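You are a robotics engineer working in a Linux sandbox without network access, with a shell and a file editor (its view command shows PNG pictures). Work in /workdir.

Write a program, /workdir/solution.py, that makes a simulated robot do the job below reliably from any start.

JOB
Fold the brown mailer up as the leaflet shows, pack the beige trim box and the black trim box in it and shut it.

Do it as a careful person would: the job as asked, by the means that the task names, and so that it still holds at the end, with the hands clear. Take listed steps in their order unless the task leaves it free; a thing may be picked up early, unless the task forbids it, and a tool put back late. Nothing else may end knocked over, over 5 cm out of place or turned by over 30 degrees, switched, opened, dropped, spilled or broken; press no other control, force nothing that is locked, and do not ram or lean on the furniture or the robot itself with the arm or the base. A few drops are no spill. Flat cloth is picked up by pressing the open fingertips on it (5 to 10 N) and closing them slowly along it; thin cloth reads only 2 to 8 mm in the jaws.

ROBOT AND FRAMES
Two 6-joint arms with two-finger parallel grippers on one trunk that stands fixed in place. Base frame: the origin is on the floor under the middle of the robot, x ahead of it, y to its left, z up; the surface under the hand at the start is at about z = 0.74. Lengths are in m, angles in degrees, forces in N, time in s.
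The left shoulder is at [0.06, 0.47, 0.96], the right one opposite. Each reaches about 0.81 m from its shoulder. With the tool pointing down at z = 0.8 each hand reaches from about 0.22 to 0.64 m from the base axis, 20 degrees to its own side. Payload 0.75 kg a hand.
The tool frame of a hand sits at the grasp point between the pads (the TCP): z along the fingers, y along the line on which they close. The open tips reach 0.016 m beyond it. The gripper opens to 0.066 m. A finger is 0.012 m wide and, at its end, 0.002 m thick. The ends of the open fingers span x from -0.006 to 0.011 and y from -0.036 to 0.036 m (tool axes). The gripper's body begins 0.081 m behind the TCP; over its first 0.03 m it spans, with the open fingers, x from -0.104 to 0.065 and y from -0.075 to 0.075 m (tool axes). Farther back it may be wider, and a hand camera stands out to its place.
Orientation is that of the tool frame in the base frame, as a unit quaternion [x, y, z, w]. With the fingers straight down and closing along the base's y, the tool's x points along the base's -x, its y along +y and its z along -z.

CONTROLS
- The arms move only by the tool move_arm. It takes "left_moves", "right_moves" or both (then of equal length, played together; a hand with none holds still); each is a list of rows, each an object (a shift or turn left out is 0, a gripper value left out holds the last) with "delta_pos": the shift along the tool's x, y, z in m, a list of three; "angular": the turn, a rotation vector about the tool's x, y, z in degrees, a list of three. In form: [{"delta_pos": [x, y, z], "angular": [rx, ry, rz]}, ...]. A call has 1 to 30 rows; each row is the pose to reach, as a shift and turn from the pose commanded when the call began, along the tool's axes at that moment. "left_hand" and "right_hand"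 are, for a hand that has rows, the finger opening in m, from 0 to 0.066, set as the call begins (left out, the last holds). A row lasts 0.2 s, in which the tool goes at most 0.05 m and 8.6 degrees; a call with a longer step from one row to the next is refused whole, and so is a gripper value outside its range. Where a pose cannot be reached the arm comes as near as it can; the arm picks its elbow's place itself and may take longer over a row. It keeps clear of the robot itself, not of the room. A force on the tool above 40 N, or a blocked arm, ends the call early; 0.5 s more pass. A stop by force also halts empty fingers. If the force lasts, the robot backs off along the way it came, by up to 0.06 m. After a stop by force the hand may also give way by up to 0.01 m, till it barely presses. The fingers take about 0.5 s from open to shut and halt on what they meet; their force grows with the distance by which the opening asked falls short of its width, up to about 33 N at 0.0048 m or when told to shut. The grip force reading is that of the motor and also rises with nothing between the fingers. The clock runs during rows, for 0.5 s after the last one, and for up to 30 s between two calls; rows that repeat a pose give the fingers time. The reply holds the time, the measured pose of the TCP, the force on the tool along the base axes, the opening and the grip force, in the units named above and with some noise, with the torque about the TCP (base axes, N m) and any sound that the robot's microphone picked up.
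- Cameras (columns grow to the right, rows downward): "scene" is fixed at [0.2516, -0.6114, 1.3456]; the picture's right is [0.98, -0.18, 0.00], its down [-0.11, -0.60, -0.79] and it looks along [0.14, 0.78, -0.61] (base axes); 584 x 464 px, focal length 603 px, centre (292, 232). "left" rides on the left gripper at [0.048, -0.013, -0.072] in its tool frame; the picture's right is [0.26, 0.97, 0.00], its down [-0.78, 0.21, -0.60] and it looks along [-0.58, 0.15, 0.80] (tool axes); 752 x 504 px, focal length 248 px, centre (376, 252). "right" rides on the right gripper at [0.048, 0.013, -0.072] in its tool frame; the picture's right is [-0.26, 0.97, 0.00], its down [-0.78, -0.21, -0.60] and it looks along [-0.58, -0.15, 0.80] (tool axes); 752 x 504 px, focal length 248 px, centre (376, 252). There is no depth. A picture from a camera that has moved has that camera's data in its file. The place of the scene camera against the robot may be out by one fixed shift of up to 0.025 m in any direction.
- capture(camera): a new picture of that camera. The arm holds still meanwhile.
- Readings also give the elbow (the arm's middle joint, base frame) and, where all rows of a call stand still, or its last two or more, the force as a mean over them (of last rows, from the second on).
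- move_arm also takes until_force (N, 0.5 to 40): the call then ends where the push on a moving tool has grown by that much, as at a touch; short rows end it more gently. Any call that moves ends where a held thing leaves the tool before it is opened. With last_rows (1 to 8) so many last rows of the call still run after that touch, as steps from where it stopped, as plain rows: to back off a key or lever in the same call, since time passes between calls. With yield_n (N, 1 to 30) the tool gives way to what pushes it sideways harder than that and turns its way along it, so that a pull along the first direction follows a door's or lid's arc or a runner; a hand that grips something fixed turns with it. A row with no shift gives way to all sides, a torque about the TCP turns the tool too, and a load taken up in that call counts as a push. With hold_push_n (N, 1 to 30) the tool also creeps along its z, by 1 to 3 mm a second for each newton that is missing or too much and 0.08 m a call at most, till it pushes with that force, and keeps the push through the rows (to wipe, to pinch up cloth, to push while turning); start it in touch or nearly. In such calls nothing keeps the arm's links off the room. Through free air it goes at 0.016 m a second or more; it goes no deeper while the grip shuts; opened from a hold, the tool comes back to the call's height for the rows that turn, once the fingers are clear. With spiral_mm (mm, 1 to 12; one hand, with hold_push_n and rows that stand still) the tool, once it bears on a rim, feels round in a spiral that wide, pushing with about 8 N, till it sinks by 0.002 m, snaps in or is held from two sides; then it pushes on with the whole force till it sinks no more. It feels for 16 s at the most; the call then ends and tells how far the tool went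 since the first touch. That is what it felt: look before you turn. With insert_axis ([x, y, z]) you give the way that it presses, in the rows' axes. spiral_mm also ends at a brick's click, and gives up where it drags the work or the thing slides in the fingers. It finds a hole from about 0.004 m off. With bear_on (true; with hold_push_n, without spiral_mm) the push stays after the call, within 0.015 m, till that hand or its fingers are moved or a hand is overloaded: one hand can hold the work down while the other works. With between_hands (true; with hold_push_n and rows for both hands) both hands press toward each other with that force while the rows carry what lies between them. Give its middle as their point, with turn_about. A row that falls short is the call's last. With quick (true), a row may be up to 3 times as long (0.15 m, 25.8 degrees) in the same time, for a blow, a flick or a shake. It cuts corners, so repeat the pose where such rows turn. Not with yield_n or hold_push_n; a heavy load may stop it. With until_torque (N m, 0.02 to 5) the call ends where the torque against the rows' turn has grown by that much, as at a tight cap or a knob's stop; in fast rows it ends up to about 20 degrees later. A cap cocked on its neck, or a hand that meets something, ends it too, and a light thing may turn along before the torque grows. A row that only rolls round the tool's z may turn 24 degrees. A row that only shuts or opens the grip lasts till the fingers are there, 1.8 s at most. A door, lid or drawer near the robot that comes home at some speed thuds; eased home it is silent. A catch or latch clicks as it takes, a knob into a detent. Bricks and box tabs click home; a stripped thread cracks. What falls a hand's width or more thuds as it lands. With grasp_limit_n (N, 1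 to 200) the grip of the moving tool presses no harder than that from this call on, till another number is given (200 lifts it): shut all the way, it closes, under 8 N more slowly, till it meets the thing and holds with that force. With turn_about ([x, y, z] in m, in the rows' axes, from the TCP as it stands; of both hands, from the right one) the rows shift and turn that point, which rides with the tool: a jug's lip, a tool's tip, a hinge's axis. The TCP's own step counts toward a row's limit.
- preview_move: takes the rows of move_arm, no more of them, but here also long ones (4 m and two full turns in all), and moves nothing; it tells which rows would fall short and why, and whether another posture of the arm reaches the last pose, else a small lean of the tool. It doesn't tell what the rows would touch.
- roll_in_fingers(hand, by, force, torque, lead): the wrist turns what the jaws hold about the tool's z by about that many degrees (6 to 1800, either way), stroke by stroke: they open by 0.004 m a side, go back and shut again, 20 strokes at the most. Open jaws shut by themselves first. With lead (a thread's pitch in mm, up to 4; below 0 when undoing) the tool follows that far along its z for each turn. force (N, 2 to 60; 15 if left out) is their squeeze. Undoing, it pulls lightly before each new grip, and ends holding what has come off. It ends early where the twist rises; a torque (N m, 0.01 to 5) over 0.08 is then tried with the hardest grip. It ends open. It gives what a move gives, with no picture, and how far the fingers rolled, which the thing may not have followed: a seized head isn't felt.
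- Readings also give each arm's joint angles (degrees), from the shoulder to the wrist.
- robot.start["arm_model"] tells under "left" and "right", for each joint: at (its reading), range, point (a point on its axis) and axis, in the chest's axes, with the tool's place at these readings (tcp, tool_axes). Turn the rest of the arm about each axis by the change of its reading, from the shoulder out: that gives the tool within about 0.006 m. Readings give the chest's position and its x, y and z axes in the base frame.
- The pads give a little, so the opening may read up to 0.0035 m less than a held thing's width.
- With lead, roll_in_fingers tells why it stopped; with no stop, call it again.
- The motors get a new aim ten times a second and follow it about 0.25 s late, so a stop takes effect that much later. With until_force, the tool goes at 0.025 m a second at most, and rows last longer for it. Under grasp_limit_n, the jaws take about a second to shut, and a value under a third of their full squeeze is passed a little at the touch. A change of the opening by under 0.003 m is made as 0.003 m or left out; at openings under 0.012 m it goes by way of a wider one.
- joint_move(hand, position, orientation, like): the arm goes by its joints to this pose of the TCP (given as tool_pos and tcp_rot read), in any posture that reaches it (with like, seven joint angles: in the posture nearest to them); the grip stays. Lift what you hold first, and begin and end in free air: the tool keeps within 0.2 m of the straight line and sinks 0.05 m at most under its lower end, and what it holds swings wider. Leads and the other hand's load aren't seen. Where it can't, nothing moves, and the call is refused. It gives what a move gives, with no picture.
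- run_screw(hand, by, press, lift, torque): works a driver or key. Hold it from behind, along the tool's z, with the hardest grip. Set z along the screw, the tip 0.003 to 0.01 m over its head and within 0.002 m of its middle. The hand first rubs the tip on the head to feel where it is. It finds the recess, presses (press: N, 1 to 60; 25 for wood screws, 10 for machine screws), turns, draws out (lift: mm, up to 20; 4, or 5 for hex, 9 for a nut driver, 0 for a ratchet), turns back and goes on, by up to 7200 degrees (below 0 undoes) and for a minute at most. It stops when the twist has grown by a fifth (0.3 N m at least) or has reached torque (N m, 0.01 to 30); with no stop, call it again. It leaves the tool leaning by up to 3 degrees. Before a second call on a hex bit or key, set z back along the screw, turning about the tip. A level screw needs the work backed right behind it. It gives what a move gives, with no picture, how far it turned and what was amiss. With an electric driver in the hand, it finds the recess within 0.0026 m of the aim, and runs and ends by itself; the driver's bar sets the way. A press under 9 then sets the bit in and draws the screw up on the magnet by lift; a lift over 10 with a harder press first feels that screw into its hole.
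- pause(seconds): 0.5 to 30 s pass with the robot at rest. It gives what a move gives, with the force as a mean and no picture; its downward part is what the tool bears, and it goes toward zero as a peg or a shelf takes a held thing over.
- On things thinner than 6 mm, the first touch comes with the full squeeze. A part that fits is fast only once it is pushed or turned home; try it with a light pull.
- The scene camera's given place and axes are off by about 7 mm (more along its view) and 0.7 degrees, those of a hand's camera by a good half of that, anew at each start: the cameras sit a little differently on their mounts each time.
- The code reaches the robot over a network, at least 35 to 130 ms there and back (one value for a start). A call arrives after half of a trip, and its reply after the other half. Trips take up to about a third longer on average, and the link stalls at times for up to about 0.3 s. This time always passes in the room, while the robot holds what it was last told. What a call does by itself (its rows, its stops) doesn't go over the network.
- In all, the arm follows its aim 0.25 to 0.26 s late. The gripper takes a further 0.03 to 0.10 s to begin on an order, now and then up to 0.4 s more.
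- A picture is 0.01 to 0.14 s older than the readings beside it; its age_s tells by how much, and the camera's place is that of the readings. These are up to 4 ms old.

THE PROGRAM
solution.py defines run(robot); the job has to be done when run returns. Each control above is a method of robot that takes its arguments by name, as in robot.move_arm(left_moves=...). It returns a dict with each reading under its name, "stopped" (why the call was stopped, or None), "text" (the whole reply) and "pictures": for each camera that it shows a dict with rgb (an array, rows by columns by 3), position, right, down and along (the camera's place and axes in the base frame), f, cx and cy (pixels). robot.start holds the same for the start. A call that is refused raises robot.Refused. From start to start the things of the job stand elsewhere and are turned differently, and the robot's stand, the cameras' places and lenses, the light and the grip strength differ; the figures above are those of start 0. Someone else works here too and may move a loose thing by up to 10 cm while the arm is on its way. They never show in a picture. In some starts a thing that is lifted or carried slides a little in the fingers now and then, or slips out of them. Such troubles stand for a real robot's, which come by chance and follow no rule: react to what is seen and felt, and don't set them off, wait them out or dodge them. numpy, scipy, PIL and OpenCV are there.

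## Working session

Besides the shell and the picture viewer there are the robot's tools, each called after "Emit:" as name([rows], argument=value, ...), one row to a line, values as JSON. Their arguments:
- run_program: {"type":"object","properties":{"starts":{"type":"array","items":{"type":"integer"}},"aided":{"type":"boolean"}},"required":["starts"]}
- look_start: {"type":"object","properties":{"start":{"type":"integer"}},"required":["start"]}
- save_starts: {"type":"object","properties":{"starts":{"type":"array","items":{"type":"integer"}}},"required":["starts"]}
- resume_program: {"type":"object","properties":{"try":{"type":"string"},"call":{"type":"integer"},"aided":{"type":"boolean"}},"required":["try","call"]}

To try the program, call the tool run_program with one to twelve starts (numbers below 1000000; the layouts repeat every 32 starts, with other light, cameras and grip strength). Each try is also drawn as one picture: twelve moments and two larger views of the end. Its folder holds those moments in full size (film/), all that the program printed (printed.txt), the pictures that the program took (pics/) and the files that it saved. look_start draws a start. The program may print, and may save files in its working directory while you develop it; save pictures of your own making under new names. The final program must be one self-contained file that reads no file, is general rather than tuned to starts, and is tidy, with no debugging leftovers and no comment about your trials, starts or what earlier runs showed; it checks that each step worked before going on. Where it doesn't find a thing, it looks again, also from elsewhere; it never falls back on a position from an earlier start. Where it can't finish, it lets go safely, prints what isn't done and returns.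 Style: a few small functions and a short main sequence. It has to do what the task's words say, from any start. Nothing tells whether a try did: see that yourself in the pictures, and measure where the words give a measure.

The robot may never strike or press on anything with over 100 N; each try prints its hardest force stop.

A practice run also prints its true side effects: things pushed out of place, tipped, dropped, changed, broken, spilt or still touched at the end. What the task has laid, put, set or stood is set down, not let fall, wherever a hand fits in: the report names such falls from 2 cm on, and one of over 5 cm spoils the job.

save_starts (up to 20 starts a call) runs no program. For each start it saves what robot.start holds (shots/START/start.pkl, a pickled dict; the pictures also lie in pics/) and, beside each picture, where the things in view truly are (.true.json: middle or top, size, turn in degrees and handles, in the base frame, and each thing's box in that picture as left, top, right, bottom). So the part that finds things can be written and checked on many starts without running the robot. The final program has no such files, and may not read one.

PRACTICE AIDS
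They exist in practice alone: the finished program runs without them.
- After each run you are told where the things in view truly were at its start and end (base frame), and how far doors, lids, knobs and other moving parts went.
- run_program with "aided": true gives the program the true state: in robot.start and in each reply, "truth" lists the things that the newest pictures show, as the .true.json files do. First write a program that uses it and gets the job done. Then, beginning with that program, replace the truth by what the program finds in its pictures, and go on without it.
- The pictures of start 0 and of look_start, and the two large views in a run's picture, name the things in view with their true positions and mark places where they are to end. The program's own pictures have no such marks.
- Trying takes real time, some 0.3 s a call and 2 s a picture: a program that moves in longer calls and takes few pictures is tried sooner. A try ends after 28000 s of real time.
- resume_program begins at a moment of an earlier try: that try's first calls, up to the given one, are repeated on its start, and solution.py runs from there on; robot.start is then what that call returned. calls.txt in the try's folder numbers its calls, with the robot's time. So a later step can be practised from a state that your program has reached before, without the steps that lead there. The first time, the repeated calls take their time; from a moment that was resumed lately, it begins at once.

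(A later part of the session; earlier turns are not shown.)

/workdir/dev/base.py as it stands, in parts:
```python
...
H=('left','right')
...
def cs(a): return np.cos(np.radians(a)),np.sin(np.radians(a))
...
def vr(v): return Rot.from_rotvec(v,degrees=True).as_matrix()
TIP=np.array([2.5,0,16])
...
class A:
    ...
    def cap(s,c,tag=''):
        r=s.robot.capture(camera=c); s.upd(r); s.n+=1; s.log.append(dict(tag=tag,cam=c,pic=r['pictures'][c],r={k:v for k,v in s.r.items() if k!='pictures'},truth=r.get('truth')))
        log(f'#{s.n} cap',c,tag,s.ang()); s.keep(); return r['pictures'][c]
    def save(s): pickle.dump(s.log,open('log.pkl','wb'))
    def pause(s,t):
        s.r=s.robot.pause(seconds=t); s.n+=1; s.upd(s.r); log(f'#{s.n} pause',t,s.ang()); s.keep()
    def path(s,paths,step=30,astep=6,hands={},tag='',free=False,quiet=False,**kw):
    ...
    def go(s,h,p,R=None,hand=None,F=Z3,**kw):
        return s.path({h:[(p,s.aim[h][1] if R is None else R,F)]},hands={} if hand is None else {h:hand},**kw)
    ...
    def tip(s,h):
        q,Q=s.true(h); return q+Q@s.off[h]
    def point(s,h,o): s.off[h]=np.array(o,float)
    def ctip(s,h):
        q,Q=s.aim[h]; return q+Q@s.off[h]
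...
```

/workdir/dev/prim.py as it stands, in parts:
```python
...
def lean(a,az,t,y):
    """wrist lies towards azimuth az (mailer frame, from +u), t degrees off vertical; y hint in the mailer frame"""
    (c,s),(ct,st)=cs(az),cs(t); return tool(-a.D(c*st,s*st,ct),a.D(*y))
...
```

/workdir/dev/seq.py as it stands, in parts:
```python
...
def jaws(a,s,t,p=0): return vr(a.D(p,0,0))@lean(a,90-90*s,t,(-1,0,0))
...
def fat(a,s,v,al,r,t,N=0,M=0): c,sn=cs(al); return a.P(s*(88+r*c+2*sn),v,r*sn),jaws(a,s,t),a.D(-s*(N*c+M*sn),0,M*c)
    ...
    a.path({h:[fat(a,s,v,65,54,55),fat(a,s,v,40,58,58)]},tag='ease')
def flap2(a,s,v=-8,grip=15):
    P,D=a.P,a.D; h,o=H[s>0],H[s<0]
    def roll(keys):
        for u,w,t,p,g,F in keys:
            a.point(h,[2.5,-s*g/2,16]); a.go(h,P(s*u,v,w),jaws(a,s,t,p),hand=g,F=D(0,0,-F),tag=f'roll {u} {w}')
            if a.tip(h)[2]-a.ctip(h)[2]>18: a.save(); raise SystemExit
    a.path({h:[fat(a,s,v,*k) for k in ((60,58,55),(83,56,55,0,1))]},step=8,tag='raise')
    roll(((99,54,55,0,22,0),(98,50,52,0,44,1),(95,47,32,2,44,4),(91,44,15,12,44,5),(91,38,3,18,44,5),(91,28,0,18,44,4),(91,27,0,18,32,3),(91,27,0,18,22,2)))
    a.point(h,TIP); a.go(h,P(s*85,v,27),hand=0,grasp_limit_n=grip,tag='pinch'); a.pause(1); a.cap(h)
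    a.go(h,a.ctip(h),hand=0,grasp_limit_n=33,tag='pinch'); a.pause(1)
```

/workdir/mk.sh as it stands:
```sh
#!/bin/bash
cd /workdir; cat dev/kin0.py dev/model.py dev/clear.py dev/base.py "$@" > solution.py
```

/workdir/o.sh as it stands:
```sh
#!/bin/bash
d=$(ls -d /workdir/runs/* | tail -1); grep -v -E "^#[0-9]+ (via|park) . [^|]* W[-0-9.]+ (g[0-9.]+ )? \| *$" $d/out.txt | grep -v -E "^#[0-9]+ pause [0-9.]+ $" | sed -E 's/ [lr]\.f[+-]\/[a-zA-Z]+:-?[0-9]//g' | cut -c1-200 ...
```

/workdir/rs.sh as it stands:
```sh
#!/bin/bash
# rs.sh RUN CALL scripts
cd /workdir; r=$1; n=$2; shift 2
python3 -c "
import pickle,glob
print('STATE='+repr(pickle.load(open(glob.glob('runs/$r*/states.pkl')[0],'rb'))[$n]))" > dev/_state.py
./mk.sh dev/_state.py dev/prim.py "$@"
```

Emit:
resume_program(try="049_start18", call=249, aided=true)

```text
start 18: the program ran to its end; ended at 531 s after 12 calls; force stops 0; side effects: ml box left side is still touched; ml box left inner is still touched; picture: runs/050_start18/film.png
truly, at the start (base frame, m): brown mailer middle [0.35, 0.003, 0.741], turned -99.0 degrees; trim box middle [0.355, -0.294, 0.75], turned -82.0 degrees; brown mailer inside top [0.354, 0.003, 0.743], turned -99.0 degrees; trim box middle [0.471, -0.305, 0.75], turned 148.0 degrees; brown mailer front wall middle [0.265, 0.017, 0.741], turned to 0.0 degrees (shut 90.0, open 0.0); brown mailer back wall middle [0.434, -0.01, 0.741], turned to -0.0 degrees (shut 90.0, open 0.0); brown mailer left outer wall middle [0.368, 0.122, 0.741], turned to -0.0 degrees (shut 90.0, open 0.0); brown mailer right outer wall middle [0.331, -0.115, 0.741], turned to -0.0 degrees (shut 90.0, open 0.0); brown mailer left front ear middle [0.283, 0.124, 0.741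], turned to -0.0 degrees (shut 90.0, open 0.0); brown mailer left back ear middle [0.449, 0.098, 0.741], turned to 0.0 degrees (shut 90.0, open 0.0); brown mailer right front ear middle [0.25, -0.091, 0.741], turned to -0.0 degrees (shut 90.0, open 0.0); brown mailer right back ear middle [0.416, -0.117, 0.741], turned to 0.0 degrees (shut 90.0, open 0.0); brown mailer left wall top middle [0.373, 0.156, 0.741], turned to 0.0 degrees (shut 90.0, open 0.0); brown mailer right wall top middle [0.326, -0.15, 0.741], turned to 0.0 degrees (shut 90.0, open 0.0); brown mailer lid middle [0.517, -0.023, 0.741], turned to -0.0 degrees (shut 90.0, open 0.0); brown mailer left inner wall middle [0.379, 0.19, 0.741], turned to 0.0 degrees (shut 90.0, open 0.0)
truly, at the end (base frame, m): brown mailer middle [0.358, 0.101, 0.741], turned -90.0 degrees; brown mailer inside top [0.362, 0.101, 0.743], turned -90.0 degrees; trim box middle [0.471, -0.305, 0.75], turned 148.0 degrees; brown mailer left inner wall middle [0.357, 0.183, 0.776], turned to 115.5 degrees (shut 90.0, open 0.0); brown mailer left outer wall middle [0.357, 0.19, 0.773], turned to 90.2 degrees (shut 90.0, open 0.0); brown mailer left front ear middle [0.328, 0.186, 0.771], turned to 89.7 degrees (shut 90.0, open 0.0); brown mailer left wall top middle [0.357, 0.186, 0.806], turned to 64.3 degrees (shut 90.0, open 0.0); brown mailer left back ear middle [0.389, 0.187, 0.773], turned to 89.8 degrees (shut 90.0, open 0.0); brown mailer right front ear middle [0.327, 0.008, 0.771], turned to 69.0 degrees (shut 90.0, open 0.0); brown mailer right back ear middle [0.392, 0.008, 0.773], turned to 68.1 degrees (shut 90.0, open 0.0); brown mailer right lid wing middle [0.422, 0.002, 0.857], turned to -1.1 degrees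 (shut 90.0, open 0.0); brown mailer right outer wall middle [0.359, -0.019, 0.742], turned to 0.4 degrees (shut 90.0, open 0.0); brown mailer front wall middle [0.304, 0.101, 0.773], turned to 91.3 degrees (shut 90.0, open 0.0); brown mailer left lid wing middle [0.421, 0.202, 0.857], turned to -0.3 degrees (shut 90.0, open 0.0); brown mailer lid middle [0.421, 0.102, 0.857], turned to -1.5 degrees (shut 90.0, open 0.0); brown mailer back wall middle [0.414, 0.102, 0.773], turned to 86.0 degrees (shut 90.0, open 0.0)
truly, parts that move: brown mailer front wall turns from 90 (shut) to 0 (open) degrees: 0 at the start, 0 to 91.4 on the way, 91.3 at the end; brown mailer back wall turns from 90 (shut) to 0 (open) degrees: -0 at the start, -0 to 91.4 on the way, 86 at the end; brown mailer left outer wall turns from 90 (shut) to 0 (open) degrees: -0 at the start, -0 to 90.3 on the way, 90.2 at the end; brown mailer right outer wall turns from 90 (shut) to 0 (open) degrees: -0 at the start, -0 to 0.4 on the way, 0.4 at the end; brown mailer left front ear turns from 90 (shut) to 0 (open) degrees: -0 at the start, -0 to 89.8 on the way, 89.7 at the end; brown mailer left back ear turns from 90 (shut) to 0 (open) degrees: 0 at the start, 0 to 89.8 on the way, 89.8 at the end; brown mailer right front ear turns from 90 (shut) to 0 (open) degrees: -0 at the start, -0 to 71.6 on the way, 69 at the end; brown mailer right back ear turns from 90 (shut) to 0 (open) degrees: 0 at the start, 0 to 72.6 on the way, 68.1 at the end
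```

```bash
cd /workdir && ./o.sh
```

```text
#250 down 12 l (-85 -3 30) e(0 4 3) F(-0 0 14) W0.0 g8.4 front=91 back=88 outerL=90 fearL=90 bearL=90 fearR=69 bearR=68 topL=64 lid=-2 innerL=116 innerR=15 wingR=-1 M=360,98,742/-90 | l.d405/tuck:1
#252 down 18 l (-85 -2 30) e(0 5 3) F(0 2 18) W0.0 g8.4  | l.d405/tuck:1
#253 pause 1 M=360,99,742/-90
#254 down 24 l (-85 -4 24) e(-1 3 -3) F(4 2 17) W0.0 g8.7 topL=65 innerL=115 M=360,99,743/-90 t1 | l.d405/lid:1 l.d405/tuck:2
#255 pause 1 M=359,99,742/-90 t1
#256 ease l (-84 -4 24) e(-2 3 -3) F(-1 -0 1) W0.0 g8.5 M=359,101,742/-90 | l.d405/lid:1 l.d405/tuck:1
#257 6 l (-84 -3 25) e(-2 3 -2) F(1 1 0) W0.0 g8.9 back=87 M=359,101,743/-90 |
#258 pause 1 M=360,100,743/-90 t1
#259 down l (-85 -4 24) e(-3 1 -3) F(1 1 6) W0.0 g8.9 M=358,101,741/-90 | 
#260 pause 1 back=86
#261 cap left  
```

```bash
cd /workdir && ls runs/050_start18/pics && python3 -c "
from PIL import Image
import glob
im=Image.open(glob.glob('runs/050_start18/pics/*left.png')[0]).rotate(180).point(lambda v:int(255*(v/255)**0.6))
im.crop((270,140,470,470)).resize((800,1320),Image.LANCZOS).save('pics/m.png')"
```

```text
297_left.json
297_left.png
309_left.json
309_left.png
```

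View /workdir/pics/m.png

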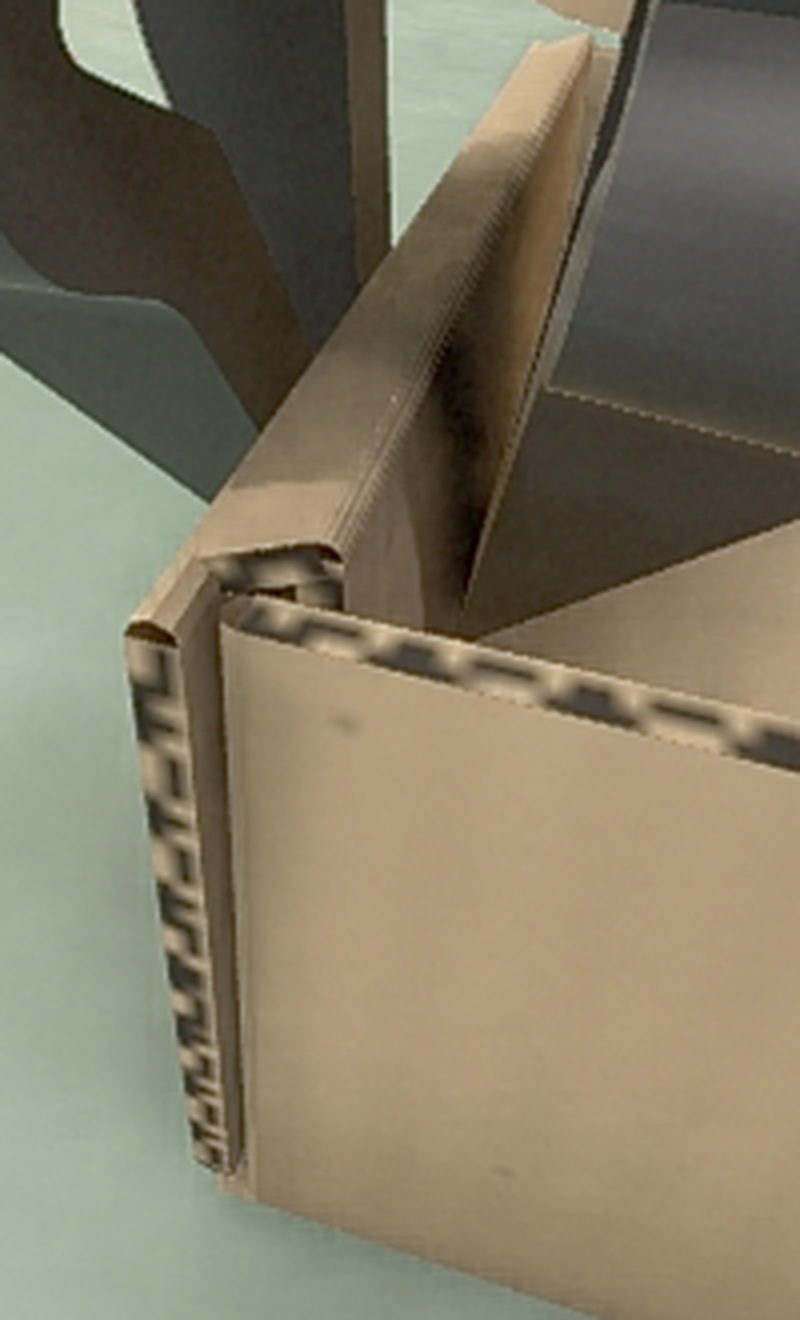

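```bash
cd /workdir && python3 - <<'E'
s=open('dev/seq.py').read()
i=s.index('def flap2')
s=s[:i]+'''def flap2(a,s,v=-5,grip=15):
    P,D=a.P,a.D; h,o=H[s>0],H[s<0]
    def roll(keys):
        for u,w,t,p,g,F in keys:
            a.point(h,[2.5,-s*g/2,16]); a.go(h,P(s*u,v,w),jaws(a,s,t,p),hand=g,F=D(0,0,-F),tag=f'roll {u} {w}')
            if a.tip(h)[2]-a.ctip(h)[2]>18: a.save(); raise SystemExit
    a.path({h:[fat(a,s,v,*k) for k in ((60,58,55),(80,56,55,0,1))]},step=8,tag='raise')
    roll(((104,54,55,0,22,0),(101,50,52,0,44,1),(95,47,32,4,44,4),(91,44,15,16,44,5),(91,38,3,24,44,5),(91,28,0,25,44,4),(91,27,0,25,32,3),(91,27,0,25,22,2)))
    a.point(h,TIP); a.go(h,P(s*85,v,27),hand=0,grasp_limit_n=grip,tag='pinch'); a.pause(1); a.cap(h)
    a.go(h,a.ctip(h),hand=0,grasp_limit_n=33,tag='pinch'); a.pause(1)
def rock(a,o,e,N,gs,u=60,v=-2):
    P,D=a.P,a.D; s=1 if o=='right' else -1; Re=vr(D(-e*7,0,0))@lean(a,90-90*s,70,(0,-s,0)); w=64+6*abs(e)
    a.go(o,P(s*u,v,w+12),Re,hand=66,quiet=True); a.go(o,P(s*u,v,w+2),F=[0,0,-N],step=4,tag=f'on {e}')
    for g in gs: a.go(o,P(s*u,v,w),F=D(0,-e*2,-N),hand=g,tag=f'draw {e}')
'''
open('dev/seq.py','w').write(s)
E
cat > dev/r.py <<'E'
def run(robot):
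    a=A(robot); P,D=a.P,a.D; h='left'; o='right'
    for e in (1,-1,1):
        rock(a,o,e,14,(54,44)); a.go(o,a.tip(o)+[0,0,12],tag='off')
    rock(a,o,0,24,(58,52,46))
    flap2(a,-1)
    a.save()
E
./rs.sh 046 201 dev/seq.py dev/r.py
```

```text
(no output)
```

Emit:
resume_program(try="046_start18", call=201, aided=true)

```text
start 18: the program ran to its end; ended at 489 s after 27 calls; force stops 0; side effects: ml box right front ear is still touched; ml box left roll is still touched; picture: runs/051_start18/film.png
truly, at the start (base frame, m): brown mailer middle [0.35, 0.003, 0.741], turned -99.0 degrees; trim box middle [0.355, -0.294, 0.75], turned -82.0 degrees; brown mailer inside top [0.354, 0.003, 0.743], turned -99.0 degrees; trim box middle [0.471, -0.305, 0.75], turned 148.0 degrees; brown mailer front wall middle [0.265, 0.017, 0.741], turned to 0.0 degrees (shut 90.0, open 0.0); brown mailer back wall middle [0.434, -0.01, 0.741], turned to -0.0 degrees (shut 90.0, open 0.0); brown mailer left outer wall middle [0.368, 0.122, 0.741], turned to -0.0 degrees (shut 90.0, open 0.0); brown mailer right outer wall middle [0.331, -0.115, 0.741], turned to -0.0 degrees (shut 90.0, open 0.0); brown mailer left front ear middle [0.283, 0.124, 0.741], turned to -0.0 degrees (shut 90.0, open 0.0); brown mailer left back ear middle [0.449, 0.098, 0.741], turned to 0.0 degrees (shut 90.0, open 0.0); brown mailer right front ear middle [0.25, -0.091, 0.741], turned to -0.0 degrees (shut 90.0, open 0.0); brown mailer right back ear middle [0.416, -0.117, 0.741], turned to 0.0 degrees (shut 90.0, open 0.0); brown mailer left wall top middle [0.373, 0.156, 0.741], turned to 0.0 degrees (shut 90.0, open 0.0); brown mailer right wall top middle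 [0.326, -0.15, 0.741], turned to 0.0 degrees (shut 90.0, open 0.0); brown mailer lid middle [0.517, -0.023, 0.741], turned to -0.0 degrees (shut 90.0, open 0.0); brown mailer left inner wall middle [0.379, 0.19, 0.741], turned to 0.0 degrees (shut 90.0, open 0.0)
truly, at the end (base frame, m): brown mailer middle [0.392, 0.068, 0.741], turned -116.0 degrees; brown mailer inside top [0.396, 0.067, 0.743], turned -116.0 degrees; trim box middle [0.471, -0.305, 0.75], turned 148.0 degrees; brown mailer left wall top middle [0.429, 0.145, 0.807], turned to 35.4 degrees (shut 90.0, open 0.0); brown mailer left outer wall middle [0.43, 0.147, 0.773], turned to 91.2 degrees (shut 90.0, open 0.0); brown mailer right front ear middle [0.326, 0.001, 0.772], turned to 79.8 degrees (shut 90.0, open 0.0); brown mailer left front ear middle [0.395, 0.15, 0.772], turned to 115.0 degrees (shut 90.0, open 0.0); brown mailer left inner wall middle [0.416, 0.118, 0.824], turned to 25.9 degrees (shut 90.0, open 0.0); brown mailer front wall middle [0.343, 0.092, 0.773], turned to 89.2 degrees (shut 90.0, open 0.0); brown mailer left back ear middle [0.471, 0.123, 0.779], turned to 93.4 degrees (shut 90.0, open 0.0); brown mailer right back ear middle [0.396, -0.046, 0.776], turned to 46.5 degrees (shut 90.0, open 0.0); brown mailer right outer wall middle [0.341, -0.04, 0.742], turned to 0.6 degrees (shut 90.0, open 0.0); brown mailer back wall middle [0.454, 0.039, 0.77], turned to 62.2 degrees (shut 90.0, open 0.0); brown mailer left lid wing middle [0.531, 0.113, 0.845], turned to -0.3 degrees (shut 90.0, open 0.0); brown mailer right wall top middle [0.326, -0.071, 0.742], turned to 0.0 degrees (shut 90.0, open 0.0); brown mailer lid middle [0.488, 0.023, 0.845], turned to 2.4 degrees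 (shut 90.0, open 0.0)
truly, parts that move: brown mailer front wall turns from 90 (shut) to 0 (open) degrees: 0 at the start, 0 to 92.6 on the way, 89.2 at the end; brown mailer back wall turns from 90 (shut) to 0 (open) degrees: -0 at the start, -0 to 78.6 on the way, 62.2 at the end; brown mailer left outer wall turns from 90 (shut) to 0 (open) degrees: -0 at the start, -0 to 91.2 on the way, 91.2 at the end; brown mailer right outer wall turns from 90 (shut) to 0 (open) degrees: -0 at the start, -0 to 10.5 on the way, 0.6 at the end; brown mailer left front ear turns from 90 (shut) to 0 (open) degrees: -0 at the start, -0 to 115 on the way, 115 at the end; brown mailer left back ear turns from 90 (shut) to 0 (open) degrees: 0 at the start, 0 to 93.4 on the way, 93.4 at the end; brown mailer right front ear turns from 90 (shut) to 0 (open) degrees: -0 at the start, -0 to 79.8 on the way, 79.8 at the end; brown mailer right back ear turns from 90 (shut) to 0 (open) degrees: 0 at the start, 0 to 65.6 on the way, 46.5 at the end
```

```bash
cd /workdir && ./o.sh
```

```text
#203 on 1 r (64 -2 67) e(3 -0 -5) F(7 -6 21) W0.2 g64.4 front=72 back=62 outerL=43 fearL=74 bearL=70 fearR=59 bearR=65 lid=3 innerL=26 innerR=15 M=359,98,742/-90 t1 |
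#204 draw 1 r (72 -18 58) e(3 -7 -12) F(4 -2 17) W1.4 g53.6 front=70 outerL=40 outerR=4 bearL=75 bearR=60 M=369,107,747/-91 t4 |
#205 draw 1 r (68 -13 58) e(2 -7 -11) F(9 -5 19) W1.2 g42.9 front=78 back=79 outerL=54 outerR=1 fearL=78 bearL=79 fearR=60 M=372,114,741/-90 |
#206 off r (68 -12 65) e(-0 1 -6) F(-7 5 -5) W0.2 g43.9 back=72 outerL=53 bearL=74 M=372,114,743/-90 t1 |
#208 on -1 r (65 2 65) e(5 5 -7) F(2 -0 20) W1.4 g65.4 front=81 back=71 outerL=50 bearL=71 fearR=59 M=373,113,743/-90 t1 |
#209 draw -1 r (66 8 62) e(6 10 -8) F(6 -4 18) W0.1 g53.7 front=93 back=69 outerL=51 fearL=88 fearR=57 M=373,113,742/-90 t1 |
#210 draw -1 r (64 5 63) e(4 7 -7) F(4 -3 18) W-0.6 g43.8 fearR=60 M=373,113,742/-90 |
#211 off r (62 4 69) e(-0 -1 -6) F(-0 -1 -6) W-0.2 g43.7 front=82 outerL=48 fearL=79 bearL=70 M=372,112,745/-89 t3 |
#213 on 1 r (67 5 64) e(6 8 -8) F(4 -1 18) W1.8 g65.2 back=63 outerL=46 outerR=3 fearL=78 bearR=53 M=373,112,747/-90 t4 |
#214 draw 1 r (73 9 53) e(12 11 -17) F(7 -1 13) W5.3 g55.1 front=86 back=60 outerL=48 fearL=83 bearR=27 M=373,113,744/-90 t2 |
#215 draw 1 r (80 10 48) e(7 0 -22) F(2 2 8) W2.8 g45.2 back=63 outerL=44 outerR=8 fearL=84 fearR=58 bearR=25 M=363,126,753/-91 t8 | r.cam/innerR:0
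#216 off r (77 12 56) e(-2 1 -3) F(0 0 -3) W-0.1 g45.2 outerL=47 outerR=5 fearL=78 bearR=36 M=361,125,753/-91 t6 |
#218 on 0 r (58 -7 56) e(1 -2 -10) F(-3 1 28) W-0.9 front=79 outerL=43 outerR=7 fearL=74 bearR=46 M=363,109,752/-90 t7 |
#219 draw 0 r (62 -3 56) e(2 -1 -8) F(-1 -1 29) W-0.4 g58.2 front=86 outerL=38 outerR=10 fearL=80 fearR=54 M=363,109,757/-90 t10 |
#220 draw 0 r (60 -5 56) e(0 -3 -8) F(-0 -0 30) W-0.8 g54.3  |
#221 draw 0 r (60 -7 56) e(-0 -5 -8) F(1 -4 32) W-1.3 g47.8 front=87 outerR=9 fearL=81 M=363,109,755/-90 t9 |
#222 raise l (-100 -6 56) e(0 -2 1) F(-3 -1 -6) W0.2 outerL=61 fearL=86 bearL=74 |
#223 roll 104 54 l (-106 -6 54) e(-2 -1 -0) F(-2 0 -6) W0.7 g21.8 outerL=76 fearL=88 bearL=82 |
#224 roll 101 50 l (-106 -4 50) e(-5 1 0) F(-4 -1 -4) W2.3 g43.6 outerL=90 fearL=90 bearL=90 |
#225 roll 95 47 l (-119 -4 50) e(-20 16 3) F(-11 2 1) W11.2 g42.8 fearR=58 M=370,104,754/-95 t8 |
#226 roll 91 44 l (-132 -5 47) e(-32 19 3) F(-17 -1 8) W16.8 g41.5 front=88 outerR=4 fearL=112 bearL=92 fearR=65 topL=11 M=377,92,745/-101 t2 |
#227 roll 91 38 l (-138 -7 53) e(-40 20 15) F(-20 -9 22) W17.1 g40.4 outerR=1 bearL=93 fearR=72 topL=30 M=385,80,741/-108 |
#228 roll 91 28 l (-139 -8 55) e(-42 21 27) F(-20 -15 29) W15.3 g39.6 fearL=115 fearR=80 topL=35 M=392,68,741/-116 | r.rail/wingR:-1
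```

```bash
cd /workdir && grep -v -E "^#[0-9]+ (via|park) . [^|]* W[-0-9.]+ (g[0-9.]+ )? \| *$" runs/043_start18/out.txt | grep -v -E "^#[0-9]+ pause [0-9.]+ $" | sed -E 's/ [lr]\.f[+-]\/[a-zA-Z]+:-?[0-9]//g' | cut -c1-170 | tail -75
```

```text
#1 via l (-122 1 53) e(1 -1 -1) F(5 7 -3) W-0.4 g0.0 M=350,3,741/-99 | 
#3 via r (153 3 50) e(3 3 -0) F(-1 1 4) W1.8 g0.0 q(11 14 -44)  | 
#6 press l (-129 1 4) e(1 1 2) F(-2 -1 12) W0.2 M=350,3,742/-99 | 
#6 press r (151 0 3) e(1 0 1) F(1 1 8) W0.4 q(23 6 -56)  |
#7 drag l (-142 -14 4) e(4 -1 2) F(4 6 1) W-2.4 M=351,102,741/-90 | 
#7 drag r (137 4 3) e(4 2 1) F(9 -4 12) W2.6  |
#8 up l (-142 -13 46) e(1 -1 2) F(-0 -0 -5) W0.2 M=350,101,742/-90 | 
#8 up r (138 -1 37) e(2 -6 -6) F(-7 4 -5) W-0.3  | 
#19 shut 22 13 36 5 8 r (172 -1 -0) e(1 -1 -2) F(-0 0 23) W-0.3 g59.3 M=350,100,742/-90 | 
#20 up r (161 -2 1) e(1 -2 -2) F(15 -10 29) W0.9 g58.3 innerR=36 M=350,101,742/-90 | 
set innerR 14.6
#26 park r (191 -20 127) e(1 -0 -3) F(-8 5 -1) W0.5 g62.2 innerR=15 M=351,103,742/-90 | 
#35 shut 22 13 40 5 8 l (-171 -1 2) e(1 -1 -0) F(2 -0 23) W-2.2 g60.3 M=351,104,742/-90 | 
#36 up l (-158 1 3) e(1 1 0) F(-5 -8 29) W-1.0 g58.2 innerL=39 | 
set innerL 16.3
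#40 via l (-108 -76 60) e(-3 4 1) F(1 1 -4) W1.0 g62.2 innerL=16 M=351,103,742/-90 | 
#45 shut 16 8 38 5 8 l (-88 -81 2) e(-1 -0 -0) F(0 -2 17) W-2.4 g61.4 M=352,104,742/-90 | 
#46 up l (-74 -80 2) e(-0 1 -1) F(-4 -4 16) W-0.7 g55.2 fearL=45 | 
#47 pause 1 fearL=18
set fearL 16.2
#50 via l (-109 80 59) e(-4 -2 -1) F(-4 -7 1) W-0.8 g32.2 fearL=16 | 
#59 shut 16 8 38 5 8 l (-86 80 1) e(2 -2 -1) F(1 -1 17) W-1.0 g59.6  | 
#60 up l (-74 83 2) e(2 1 -1) F(-4 -4 18) W-0.4 g53.8 bearL=44 | 
#61 pause 1 bearL=39
set bearL 17.8
#64 via l (-166 87 44) e(4 -5 -1) F(1 1 3) W-1.7 g66.0 bearL=18 M=352,103,742/-90 | 
#71 press r (10 -12 3) e(1 -1 -0) F(2 0 24) W0.4 M=352,103,741/-90 | 
#76 in l (-84 98 3) e(-9 3 -4) F(-7 -4 -6) W5.2 back=6 bearL=31 M=352,102,741/-90 |
#77 sweep l (-85 56 42) e(-9 8 1) F(-4 7 -0) W4.4 back=88 bearL=20 M=352,102,741/-91 |
#78 pause 1 M=352,102,741/-90
#79 back l (-167 83 26) e(-2 -2 -4) F(1 6 -5) W-0.8 back=40 bearL=19 | 
#82 park r (186 -23 134) e(-4 -3 4) F(-8 6 -2) W-1.0 M=353,102,741/-91 | 
#90 press r (46 21 0) e(1 1 -3) F(-6 5 26) W0.8  | 
#95 in l (-82 -96 3) e(-5 -1 -4) F(-6 -2 -9) W2.8 front=10 fearL=29 M=352,101,741/-90 |
#96 sweep l (-82 -64 38) e(-10 -2 -7) F(-3 -5 -11) W-1.9 front=87 fearL=33 M=351,101,741/-90 |
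#97 shift l (-39 -95 15) e(-12 -1 -4) F(-8 -6 2) W1.3 front=76 fearL=30 M=351,98,741/-88 | l.cam/trunk:22
#98 60 l (-27 -78 35) e(-7 3 -1) F(-2 -4 -7) W-2.9 front=92 fearL=19 |
#99 90 l (-26 -66 40) e(-7 -2 -5) F(-1 -6 -8) W-5.3 front=103 outerL=-2 M=353,98,742/-89 t1 |
#100 105 l (-24 -56 42) e(-6 -5 -4) F(-4 -11 2) W-6.4 front=113 outerL=-6 outerR=2 M=354,99,744/-90 t2 | 
#101 120 l (-26 -37 41) e(-6 2 -1) F(-3 -8 3) W-3.7 front=124 outerL=0 fearL=1 M=355,99,741/-90 | l.f-/r.rail:24
#102 135 l (-26 -27 34) e(-6 -1 -2) F(-5 -10 8) W-3.6 front=135 outerR=0 fearL=-1 fearR=-1 | l.f-/r.rail:20
#103 148 l (-24 -24 29) e(-4 -4 1) F(-10 -14 14) W-3.8 g65.0 front=143 fearL=-16 fearR=-15 | l.f-/r.rail:20
#104 pause 2 front=146 fearL=-26 fearR=-25
#105 back l (-64 -83 89) e(-4 2 -1) F(4 3 -4) W-2.1 front=82 fearL=-3 fearR=-9 | 
#108 park r (189 -22 129) e(-1 -2 -1) F(-8 6 -2) W0.1 back=39 M=355,99,742/-90 | 
#115 press r (147 -2 2) e(1 -2 -1) F(4 -2 27) W0.2 M=356,101,742/-90 | 
#117 tower l (-38 -29 146) e(-7 4 1) F(-2 -2 5) W1.6 back=116 outerR=2 bearR=-1 topR=2 lid=12 M=356,101,745/-90 t2 | 
#118 tower l (-29 -59 90) e(-7 9 2) F(-2 2 5) W2.4 back=135 outerR=1 lid=17 M=356,101,743/-90 t1 |
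#119 pause 2 back=136 bearR=-3 lid=14 M=356,101,742/-90
#120 back l (-174 144 160) e(-4 0 -8) F(1 8 -4) W-0.5 back=73 bearL=7 bearR=-1 lid=4 | 
#126 park r (192 -23 125) e(2 -3 -5) F(-0 0 -4) W0.7 M=356,102,742/-90 | 
#133 press l (-46 -11 5) e(0 1 2) F(-2 -2 26) W-0.0 back=72 M=357,99,741/-90 | 
#135 bearR r (67 34 27) e(3 1 -5) F(-6 5 -4) W1.0 back=63 bearR=126 |
#137 out r (164 28 72) e(-1 -2 -3) F(-6 6 -6) W-0.7 bearR=68 | 
#139 fearR r (65 -30 27) e(1 -1 -1) F(7 -3 4) W2.4 front=72 fearR=130 |
#141 out r (163 -32 73) e(-2 -2 -2) F(-5 4 -6) W-0.9 fearR=70 | 
#154 press r (45 -4 2) e(-0 8 -1) F(-12 9 21) W3.2 front=80 fearR=61 bearR=66 M=337,101,741/-94 | 
#156 bearL l (-64 35 32) e(-0 -2 -2) F(0 5 -5) W0.6 back=61 bearL=129 |
#158 out l (-163 25 72) e(2 -5 -3) F(1 4 -5) W-1.4 bearL=70 | 
#160 fearL l (-62 -31 28) e(2 -3 -0) F(-2 -0 3) W1.5 front=72 fearL=136 fearR=59 M=336,101,741/-94 |
#162 out l (-161 -32 74) e(4 -2 -1) F(1 4 -6) W-3.3 fearL=74 | 
#168 park r (188 -29 127) e(-2 -9 -3) F(-8 4 -3) W-1.1 M=334,99,741/-94 | 
```

```bash
cd /workdir && cat > dev/r.py <<'E'
def run(robot):
    a=A(robot); P,D=a.P,a.D
    def at(th,u,t,az,N=0,push=0,r=44): c,s=cs(th); d=1.3+6*s; return P(u,-54.1-r*c-d*s,1.3+r*s-d*c),lean(a,az,t,(-1,0,0)),D(push,s*N,c*N)
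    for th in (154,160,166):
        a.path({'left':[at(th,-20,50,180,N=8)]},step=6,tag=str(th)); a.pause(2)
        a.path({'left':[at(th,-20,50,180) for th in (130,110,90,65)]},tag='back'); a.pause(4)
        a.path({'left':[at(th,-20,50,180,N=3) for th in (90,110,130,148)]},step=8,tag='again')
    a.cap('scene');a.save()
E
./rs.sh 043 104 dev/seq.py dev/r.py
```

```text
(no output)
```

Emit:
resume_program(try="043_start18", call=104, aided=true)

```text
start 18: the program ran to its end; ended at 243 s after 16 calls; force stops 1, the hardest at 40 N; side effects: ml box is still touched; ml box front is still touched; picture: runs/052_start18/film.png
truly, at the start (base frame, m): brown mailer middle [0.35, 0.003, 0.741], turned -99.0 degrees; trim box middle [0.355, -0.294, 0.75], turned -82.0 degrees; brown mailer inside top [0.354, 0.003, 0.743], turned -99.0 degrees; trim box middle [0.471, -0.305, 0.75], turned 148.0 degrees; brown mailer front wall middle [0.265, 0.017, 0.741], turned to 0.0 degrees (shut 90.0, open 0.0); brown mailer back wall middle [0.434, -0.01, 0.741], turned to -0.0 degrees (shut 90.0, open 0.0); brown mailer left outer wall middle [0.368, 0.122, 0.741], turned to -0.0 degrees (shut 90.0, open 0.0); brown mailer right outer wall middle [0.331, -0.115, 0.741], turned to -0.0 degrees (shut 90.0, open 0.0); brown mailer left front ear middle [0.283, 0.124, 0.741], turned to -0.0 degrees (shut 90.0, open 0.0); brown mailer left back ear middle [0.449, 0.098, 0.741], turned to 0.0 degrees (shut 90.0, open 0.0); brown mailer right front ear middle [0.25, -0.091, 0.741], turned to -0.0 degrees (shut 90.0, open 0.0); brown mailer right back ear middle [0.416, -0.117, 0.741], turned to 0.0 degrees (shut 90.0, open 0.0); brown mailer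 left wall top middle [0.373, 0.156, 0.741], turned to 0.0 degrees (shut 90.0, open 0.0); brown mailer right wall top middle [0.326, -0.15, 0.741], turned to 0.0 degrees (shut 90.0, open 0.0); brown mailer lid middle [0.517, -0.023, 0.741], turned to -0.0 degrees (shut 90.0, open 0.0); brown mailer left inner wall middle [0.379, 0.19, 0.741], turned to 0.0 degrees (shut 90.0, open 0.0)
truly, at the end (base frame, m): brown mailer middle [0.394, 0.106, 0.742], turned -111.0 degrees; trim box middle [0.355, -0.294, 0.75], turned -82.0 degrees; brown mailer inside top [0.398, 0.104, 0.743], turned -111.0 degrees; trim box middle [0.471, -0.305, 0.75], turned 148.0 degrees; brown mailer front wall middle [0.345, 0.124, 0.773], turned to 93.6 degrees (shut 90.0, open 0.0); brown mailer right outer wall middle [0.351, -0.006, 0.742], turned to 0.1 degrees (shut 90.0, open 0.0); brown mailer right front ear middle [0.298, 0.029, 0.772], turned to -25.2 degrees (shut 90.0, open 0.0); brown mailer right back ear middle [0.428, -0.024, 0.76], turned to 0.1 degrees (shut 90.0, open 0.0); brown mailer right wall top middle [0.339, -0.039, 0.742], turned to 0.3 degrees (shut 90.0, open 0.0); brown mailer back wall middle [0.468, 0.078, 0.761], turned to 37.7 degrees (shut 90.0, open 0.0); brown mailer left front ear middle [0.378, 0.228, 0.772], turned to -16.3 degrees (shut 90.0, open 0.0); brown mailer right inner wall middle [0.327, -0.07, 0.75], turned to 14.6 degrees (shut 90.0, open 0.0); brown mailer left outer wall middle [0.437, 0.218, 0.741], turned to -0.0 degrees (shut 90.0, open 0.0); brown mailer right lid wing middle [0.494, -0.04, 0.812], turned to 0.0 degrees (shut 90.0, open 0.0); brown mailer lid middle [0.53, 0.054, 0.812], turned to -0.3 degrees (shut 90.0, open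 0.0); brown mailer left back ear middle [0.501, 0.18, 0.766], turned to 18.9 degrees (shut 90.0, open 0.0)
truly, parts that move: brown mailer front wall turns from 90 (shut) to 0 (open) degrees: 0 at the start, 0 to 152.4 on the way, 93.6 at the end; brown mailer back wall turns from 90 (shut) to 0 (open) degrees: -0 at the start, -0 to 88.5 on the way, 37.7 at the end; brown mailer left outer wall turns from 90 (shut) to 0 (open) degrees: -0 at the start, -6.2 to 0.2 on the way, -0 at the end; brown mailer right outer wall turns from 90 (shut) to 0 (open) degrees: -0 at the start, -0 to 1.7 on the way, 0.1 at the end; brown mailer left front ear turns from 90 (shut) to 0 (open) degrees: -0 at the start, -41.1 to 45.2 on the way, -16.3 at the end; brown mailer left back ear turns from 90 (shut) to 0 (open) degrees: 0 at the start, 0 to 44 on the way, 18.9 at the end; brown mailer right front ear turns from 90 (shut) to 0 (open) degrees: -0 at the start, -49.6 to 0.1 on the way, -25.2 at the end; brown mailer right back ear turns from 90 (shut) to 0 (open) degrees: 0 at the start, 0 to 0.1 on the way, 0.1 at the end
```

```bash
cd /workdir && ./o.sh
```

```text
#105 154 l (-24 -20 24) e(-4 -4 0) F(-7 -13 17) W-4.9 g64.2 front=150 back=40 fearL=-37 bearL=19 fearR=-37 innerL=16 innerR=15 M=355,99,741/-90 | l.f-/r.rail:23
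#106 pause 2 front=151 fearL=-41 fearR=-46
#107 back l (-26 -77 38) e(-6 2 -1) F(3 3 -1) W0.6 front=97 fearL=-17 fearR=-22 |
#109 again l (-25 -21 28) e(-5 -2 -0) F(-7 -10 10) W-2.8 front=146 fearL=-25 fearR=-26 | l.f-/r.rail:21
#110 160 l (-25 -19 23) e(-5 -5 3) F(-16 -20 29) W-4.3 g64.5 front=152 fearL=-40 fearR=-48 | l.f-/r.rail:24
#111 pause 2 fearR=-50
#112 back l (-27 -76 37) e(-7 3 -2) F(3 6 -3) W0.9 front=98 fearL=-18 fearR=-25 |
#114 again l (-25 -23 27) e(-5 -3 -1) F(-7 -11 9) W-3.7 front=146 fearL=-26 fearR=-28 | l.f-/r.rail:21
#115 166 l (-19 -20 24) e(0 -7 10) F(-1 -1 5) W-4.5 g65.2 stopped in row 3 (left hand): the force on the tool passed its limit at 40 N (the readings are from after the stop); the commanded pose is now
#116 pause 2 fearR=-45 M=356,98,741/-91
#117 back l (-30 -76 34) e(-11 4 -4) F(3 4 -4) W2.2 front=101 fearL=-17 fearR=-25 M=357,99,741/-91 |
#119 again l (-4 -59 22) e(-12 -2 -7) F(0 -5 4) W-0.9 front=94 back=38 M=394,106,742/-111 | l.f-/r.rail:30
#120 cap scene  
```

```bash
cd /workdir && cat > dev/r.py <<'E'
def run(robot):
    a=A(robot); P,D=a.P,a.D; h='left'; o='right'; s=-1
    rock(a,o,0,16,(60,54),u=58,v=-3)
    for i in range(3):
        a.point(h,TIP)
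        a.go(h,P(-78,-5,30),jaws(a,s,0,25),hand=26,tag='open'); a.pause(1)
        a.go(h,P(-85,-5,28),hand=0,grasp_limit_n=12,F=[0,0,-5],tag='pinch'); a.pause(1)
    a.cap(h)
    a.go(h,P(-78,-5,30),jaws(a,s,0,25),hand=30,tag='open'); a.pause(1); a.cap(h)
    a.save()
E
./rs.sh 049 249 dev/seq.py dev/r.py
```

```text
(no output)
```

Emit:
resume_program(try="049_start18", call=249, aided=true)

```text
start 18: the program ran to its end; ended at 542 s after 20 calls; force stops 0; side effects: ml box left side is still touched; ml box left inner is still touched; ml box right front ear is still touched; ml box right back ear is still touched; picture: runs/053_start18/film.png
truly, at the start (base frame, m): brown mailer middle [0.35, 0.003, 0.741], turned -99.0 degrees; trim box middle [0.355, -0.294, 0.75], turned -82.0 degrees; brown mailer inside top [0.354, 0.003, 0.743], turned -99.0 degrees; trim box middle [0.471, -0.305, 0.75], turned 148.0 degrees; brown mailer front wall middle [0.265, 0.017, 0.741], turned to 0.0 degrees (shut 90.0, open 0.0); brown mailer back wall middle [0.434, -0.01, 0.741], turned to -0.0 degrees (shut 90.0, open 0.0); brown mailer left outer wall middle [0.368, 0.122, 0.741], turned to -0.0 degrees (shut 90.0, open 0.0); brown mailer right outer wall middle [0.331, -0.115, 0.741], turned to -0.0 degrees (shut 90.0, open 0.0); brown mailer left front ear middle [0.283, 0.124, 0.741], turned to -0.0 degrees (shut 90.0, open 0.0); brown mailer left back ear middle [0.449, 0.098, 0.741], turned to 0.0 degrees (shut 90.0, open 0.0); brown mailer right front ear middle [0.25, -0.091, 0.741], turned to -0.0 degrees (shut 90.0, open 0.0); brown mailer right back ear middle [0.416, -0.117, 0.741], turned to 0.0 degrees (shut 90.0, open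 0.0); brown mailer left wall top middle [0.373, 0.156, 0.741], turned to 0.0 degrees (shut 90.0, open 0.0); brown mailer right wall top middle [0.326, -0.15, 0.741], turned to 0.0 degrees (shut 90.0, open 0.0); brown mailer lid middle [0.517, -0.023, 0.741], turned to -0.0 degrees (shut 90.0, open 0.0); brown mailer left inner wall middle [0.379, 0.19, 0.741], turned to 0.0 degrees (shut 90.0, open 0.0)
truly, at the end (base frame, m): brown mailer middle [0.361, 0.099, 0.742], turned -90.0 degrees; brown mailer inside top [0.365, 0.099, 0.743], turned -90.0 degrees; trim box middle [0.471, -0.305, 0.75], turned 148.0 degrees; brown mailer left inner wall middle [0.361, 0.167, 0.782], turned to 101.1 degrees (shut 90.0, open 0.0); brown mailer left wall top middle [0.361, 0.185, 0.807], turned to 48.4 degrees (shut 90.0, open 0.0); brown mailer left outer wall middle [0.361, 0.188, 0.773], turned to 89.6 degrees (shut 90.0, open 0.0); brown mailer left front ear middle [0.332, 0.184, 0.771], turned to 89.5 degrees (shut 90.0, open 0.0); brown mailer left back ear middle [0.392, 0.184, 0.772], turned to 89.5 degrees (shut 90.0, open 0.0); brown mailer right front ear middle [0.331, 0.006, 0.771], turned to 70.3 degrees (shut 90.0, open 0.0); brown mailer right back ear middle [0.394, 0.008, 0.772], turned to 74.5 degrees (shut 90.0, open 0.0); brown mailer right outer wall middle [0.362, -0.021, 0.742], turned to 0.2 degrees (shut 90.0, open 0.0); brown mailer right lid wing middle [0.422, -0.001, 0.857], turned to -1.1 degrees (shut 90.0, open 0.0); brown mailer front wall middle [0.308, 0.099, 0.773], turned to 91.4 degrees (shut 90.0, open 0.0); brown mailer left lid wing middle [0.421, 0.2, 0.857], turned to -0.3 degrees (shut 90.0, open 0.0); brown mailer back wall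 middle [0.416, 0.099, 0.773], turned to 87.8 degrees (shut 90.0, open 0.0); brown mailer lid middle [0.421, 0.099, 0.857], turned to -1.5 degrees (shut 90.0, open 0.0)
truly, parts that move: brown mailer front wall turns from 90 (shut) to 0 (open) degrees: 0 at the start, 0 to 91.4 on the way, 91.4 at the end; brown mailer back wall turns from 90 (shut) to 0 (open) degrees: -0 at the start, -0 to 88.2 on the way, 87.8 at the end; brown mailer left outer wall turns from 90 (shut) to 0 (open) degrees: -0 at the start, -0 to 90.5 on the way, 89.6 at the end; brown mailer right outer wall turns from 90 (shut) to 0 (open) degrees: -0 at the start, -0 to 0.3 on the way, 0.2 at the end; brown mailer left front ear turns from 90 (shut) to 0 (open) degrees: -0 at the start, -0 to 90 on the way, 89.5 at the end; brown mailer left back ear turns from 90 (shut) to 0 (open) degrees: 0 at the start, 0 to 90 on the way, 89.5 at the end; brown mailer right front ear turns from 90 (shut) to 0 (open) degrees: -0 at the start, -0 to 70.3 on the way, 70.3 at the end; brown mailer right back ear turns from 90 (shut) to 0 (open) degrees: 0 at the start, 0 to 74.5 on the way, 74.5 at the end
```

```bash
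cd /workdir && ./o.sh
```

```text
#251 on 0 r (58 -6 64) e(0 -3 -2) F(7 -5 24) W-0.6 front=91 back=88 outerL=90 fearL=90 bearL=90 fearR=69 bearR=68 topL=64 lid=-2 innerL=116 innerR=15 wingR=-1 M=360,98,741/-90 | l.d405/tuck:0
#252 draw 0 r (59 -8 63) e(-0 -4 -1) F(10 -6 26) W-0.8 g61.4 M=360,99,741/-89 | l.d405/tuck:-0
#253 draw 0 r (56 -7 61) e(-2 -4 -3) F(9 -7 22) W-1.1 g53.2 bearR=73 | l.d405/tuck:-0
#254 open l (-77 -2 33) e(1 5 3) F(2 3 -5) W1.1 g24.4 fearR=70 topL=52 innerL=104 M=360,99,741/-90 |
#255 pause 1 outerL=89
#256 pinch l (-83 -3 28) e(2 2 0) F(4 1 1) W-0.2 g10.8 outerL=90 bearR=74 topL=58 innerL=119 |
#257 pause 1 topL=60
#258 open l (-77 -1 34) e(1 5 4) F(-2 -0 -6) W0.3 g26.1 outerL=88 topL=51 innerL=104 M=361,99,741/-90 |
#259 pause 1 M=361,99,742/-90
#260 pinch l (-84 -2 29) e(1 3 1) F(1 0 2) W-0.2 g8.7 outerL=90 topL=57 innerL=122 M=361,99,741/-90 |
#261 pause 1 topL=59 innerL=120
#262 open l (-77 -0 35) e(1 5 5) F(-1 -0 -4) W0.6 g24.5 topL=50 innerL=106 |
#263 pause 1 M=361,99,742/-90
#264 pinch l (-84 -0 30) e(1 5 2) F(-2 -0 6) W0.5 g10.6 topL=56 innerL=121 M=361,99,741/-90 |
#265 pause 1 topL=60
#266 cap left  
#267 open l (-76 1 36) e(2 6 6) F(-4 -2 -3) W0.9 g28.4 outerL=89 topL=49 innerL=102 |
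#268 pause 1 innerL=101 M=361,99,742/-90
#269 cap left  
```

```bash
cd /workdir && cat > dev/r.py <<'E'
def run(robot):
    a=A(robot); P,D=a.P,a.D; h='left'; o='right'; s=-1; v=-5
    a.point(h,TIP)
    a.go(h,P(-76,v,80),jaws(a,s,0,25),hand=34,tag='up')
    a.go(h,P(-78,v,84),jaws(a,s,62,0),hand=0,tag='lean',grasp_limit_n=200)
    a.go(h,P(-76,v,72),tag='near',step=4)
    for F in (6,12,18,24):
        a.go(h,P(-76,v,68),F=[0,0,-F],tag=f'down {F}')
    a.pause(1); a.cap(h)
    a.go(h,P(-76,v,84),tag='off'); a.pause(1)
    a.save()
E
./rs.sh 053 269 dev/seq.py dev/r.py
```

```text
(no output)
```

Emit:
resume_program(try="053_start18", call=269, aided=true)

```text
start 18: the program ran to its end; ended at 558 s after 11 calls; force stops 0; side effects: ml box right front ear is still touched; ml box right back ear is still touched; picture: runs/054_start18/film.png
truly, at the start (base frame, m): brown mailer middle [0.35, 0.003, 0.741], turned -99.0 degrees; trim box middle [0.355, -0.294, 0.75], turned -82.0 degrees; brown mailer inside top [0.354, 0.003, 0.743], turned -99.0 degrees; trim box middle [0.471, -0.305, 0.75], turned 148.0 degrees; brown mailer front wall middle [0.265, 0.017, 0.741], turned to 0.0 degrees (shut 90.0, open 0.0); brown mailer back wall middle [0.434, -0.01, 0.741], turned to -0.0 degrees (shut 90.0, open 0.0); brown mailer left outer wall middle [0.368, 0.122, 0.741], turned to -0.0 degrees (shut 90.0, open 0.0); brown mailer right outer wall middle [0.331, -0.115, 0.741], turned to -0.0 degrees (shut 90.0, open 0.0); brown mailer left front ear middle [0.283, 0.124, 0.741], turned to -0.0 degrees (shut 90.0, open 0.0); brown mailer left back ear middle [0.449, 0.098, 0.741], turned to 0.0 degrees (shut 90.0, open 0.0);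 brown mailer right front ear middle [0.25, -0.091, 0.741], turned to -0.0 degrees (shut 90.0, open 0.0); brown mailer right back ear middle [0.416, -0.117, 0.741], turned to 0.0 degrees (shut 90.0, open 0.0); brown mailer left wall top middle [0.373, 0.156, 0.741], turned to 0.0 degrees (shut 90.0, open 0.0); brown mailer right wall top middle [0.326, -0.15, 0.741], turned to 0.0 degrees (shut 90.0, open 0.0); brown mailer lid middle [0.517, -0.023, 0.741], turned to -0.0 degrees (shut 90.0, open 0.0); brown mailer left inner wall middle [0.379, 0.19, 0.741], turned to 0.0 degrees (shut 90.0, open 0.0)
truly, at the end (base frame, m): brown mailer middle [0.362, 0.101, 0.742], turned -90.0 degrees; trim box middle [0.355, -0.294, 0.75], turned -82.0 degrees; trim box middle [0.471, -0.305, 0.75], turned 148.0 degrees; brown mailer left inner wall middle [0.361, 0.202, 0.81], turned to 71.9 degrees (shut 90.0, open 0.0); brown mailer right front ear middle [0.331, 0.007, 0.771], turned to 70.6 degrees (shut 90.0, open 0.0); brown mailer left wall top middle [0.361, 0.23, 0.794], turned to 35.7 degrees (shut 90.0, open 0.0); brown mailer right back ear middle [0.394, 0.009, 0.772], turned to 73.9 degrees (shut 90.0, open 0.0); brown mailer left lid wing middle [0.419, 0.2, 0.859], turned to -0.3 degrees (shut 90.0, open 0.0); brown mailer left front ear middle [0.331, 0.186, 0.773], turned to 86.6 degrees (shut 90.0, open 0.0); brown mailer left back ear middle [0.392, 0.187, 0.774], turned to 85.1 degrees (shut 90.0, open 0.0); brown mailer left outer wall middle [0.361, 0.209, 0.767], turned to 49.0 degrees (shut 90.0, open 0.0); brown mailer right outer wall middle [0.363, -0.019, 0.742], turned to 0.8 degrees (shut 90.0, open 0.0); brown mailer right lid wing middle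 [0.421, 0.0, 0.857], turned to -1.4 degrees (shut 90.0, open 0.0); brown mailer front wall middle [0.308, 0.1, 0.773], turned to 90.4 degrees (shut 90.0, open 0.0); brown mailer back wall middle [0.416, 0.101, 0.774], turned to 88.7 degrees (shut 90.0, open 0.0); brown mailer lid middle [0.42, 0.1, 0.858], turned to -1.5 degrees (shut 90.0, open 0.0)
truly, parts that move: brown mailer front wall turns from 90 (shut) to 0 (open) degrees: 0 at the start, 0 to 91.4 on the way, 90.4 at the end; brown mailer back wall turns from 90 (shut) to 0 (open) degrees: -0 at the start, -0 to 88.7 on the way, 88.7 at the end; brown mailer left outer wall turns from 90 (shut) to 0 (open) degrees: -0 at the start, -0 to 90.5 on the way, 49 at the end; brown mailer right outer wall turns from 90 (shut) to 0 (open) degrees: -0 at the start, -0 to 0.8 on the way, 0.8 at the end; brown mailer left front ear turns from 90 (shut) to 0 (open) degrees: -0 at the start, -0 to 90 on the way, 86.6 at the end; brown mailer left back ear turns from 90 (shut) to 0 (open) degrees: 0 at the start, 0 to 90 on the way, 85.1 at the end; brown mailer right front ear turns from 90 (shut) to 0 (open) degrees: -0 at the start, -0 to 70.6 on the way, 70.6 at the end; brown mailer right back ear turns from 90 (shut) to 0 (open) degrees: 0 at the start, 0 to 74.7 on the way, 73.9 at the end
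```

```bash
cd /workdir && ./o.sh
```

```text
#270 up l (-77 1 84) e(-1 6 4) F(0 0 -5) W1.2 g34.1 front=91 back=88 outerL=50 fearL=87 bearL=85 fearR=71 bearR=75 topL=37 lid=-2 innerL=72 innerR=15 wingR=-1 M=361,99,741/-90 | 
#271 lean l (-78 -9 84) e(0 -4 -0) F(-1 -5 4) W-1.3 g0.0  | 
#272 near l (-77 -7 73) e(-1 -2 1) F(-2 -4 5) W0.4 outerL=49 innerL=77 |
#273 down 6 l (-78 -7 66) e(-2 -2 -2) F(-5 -3 10) W0.4 topL=40 innerL=81 |
#274 down 12 l (-78 -7 66) e(-2 -2 -2) F(-1 1 15) W0.1 bearL=87 | 
#275 down 18 l (-78 -7 65) e(-2 -2 -3) F(1 0 22) W0.1  | 
#276 down 24 l (-78 -7 65) e(-2 -2 -3) F(-2 -2 30) W0.1 topL=36 innerL=84 | 
#278 cap left  
#279 off l (-73 -6 84) e(1 0 0) F(-0 4 -6) W-0.6 bearL=85 innerL=72 M=362,101,742/-90 t1 | 
#280 pause 1 M=362,101,742/-90
```

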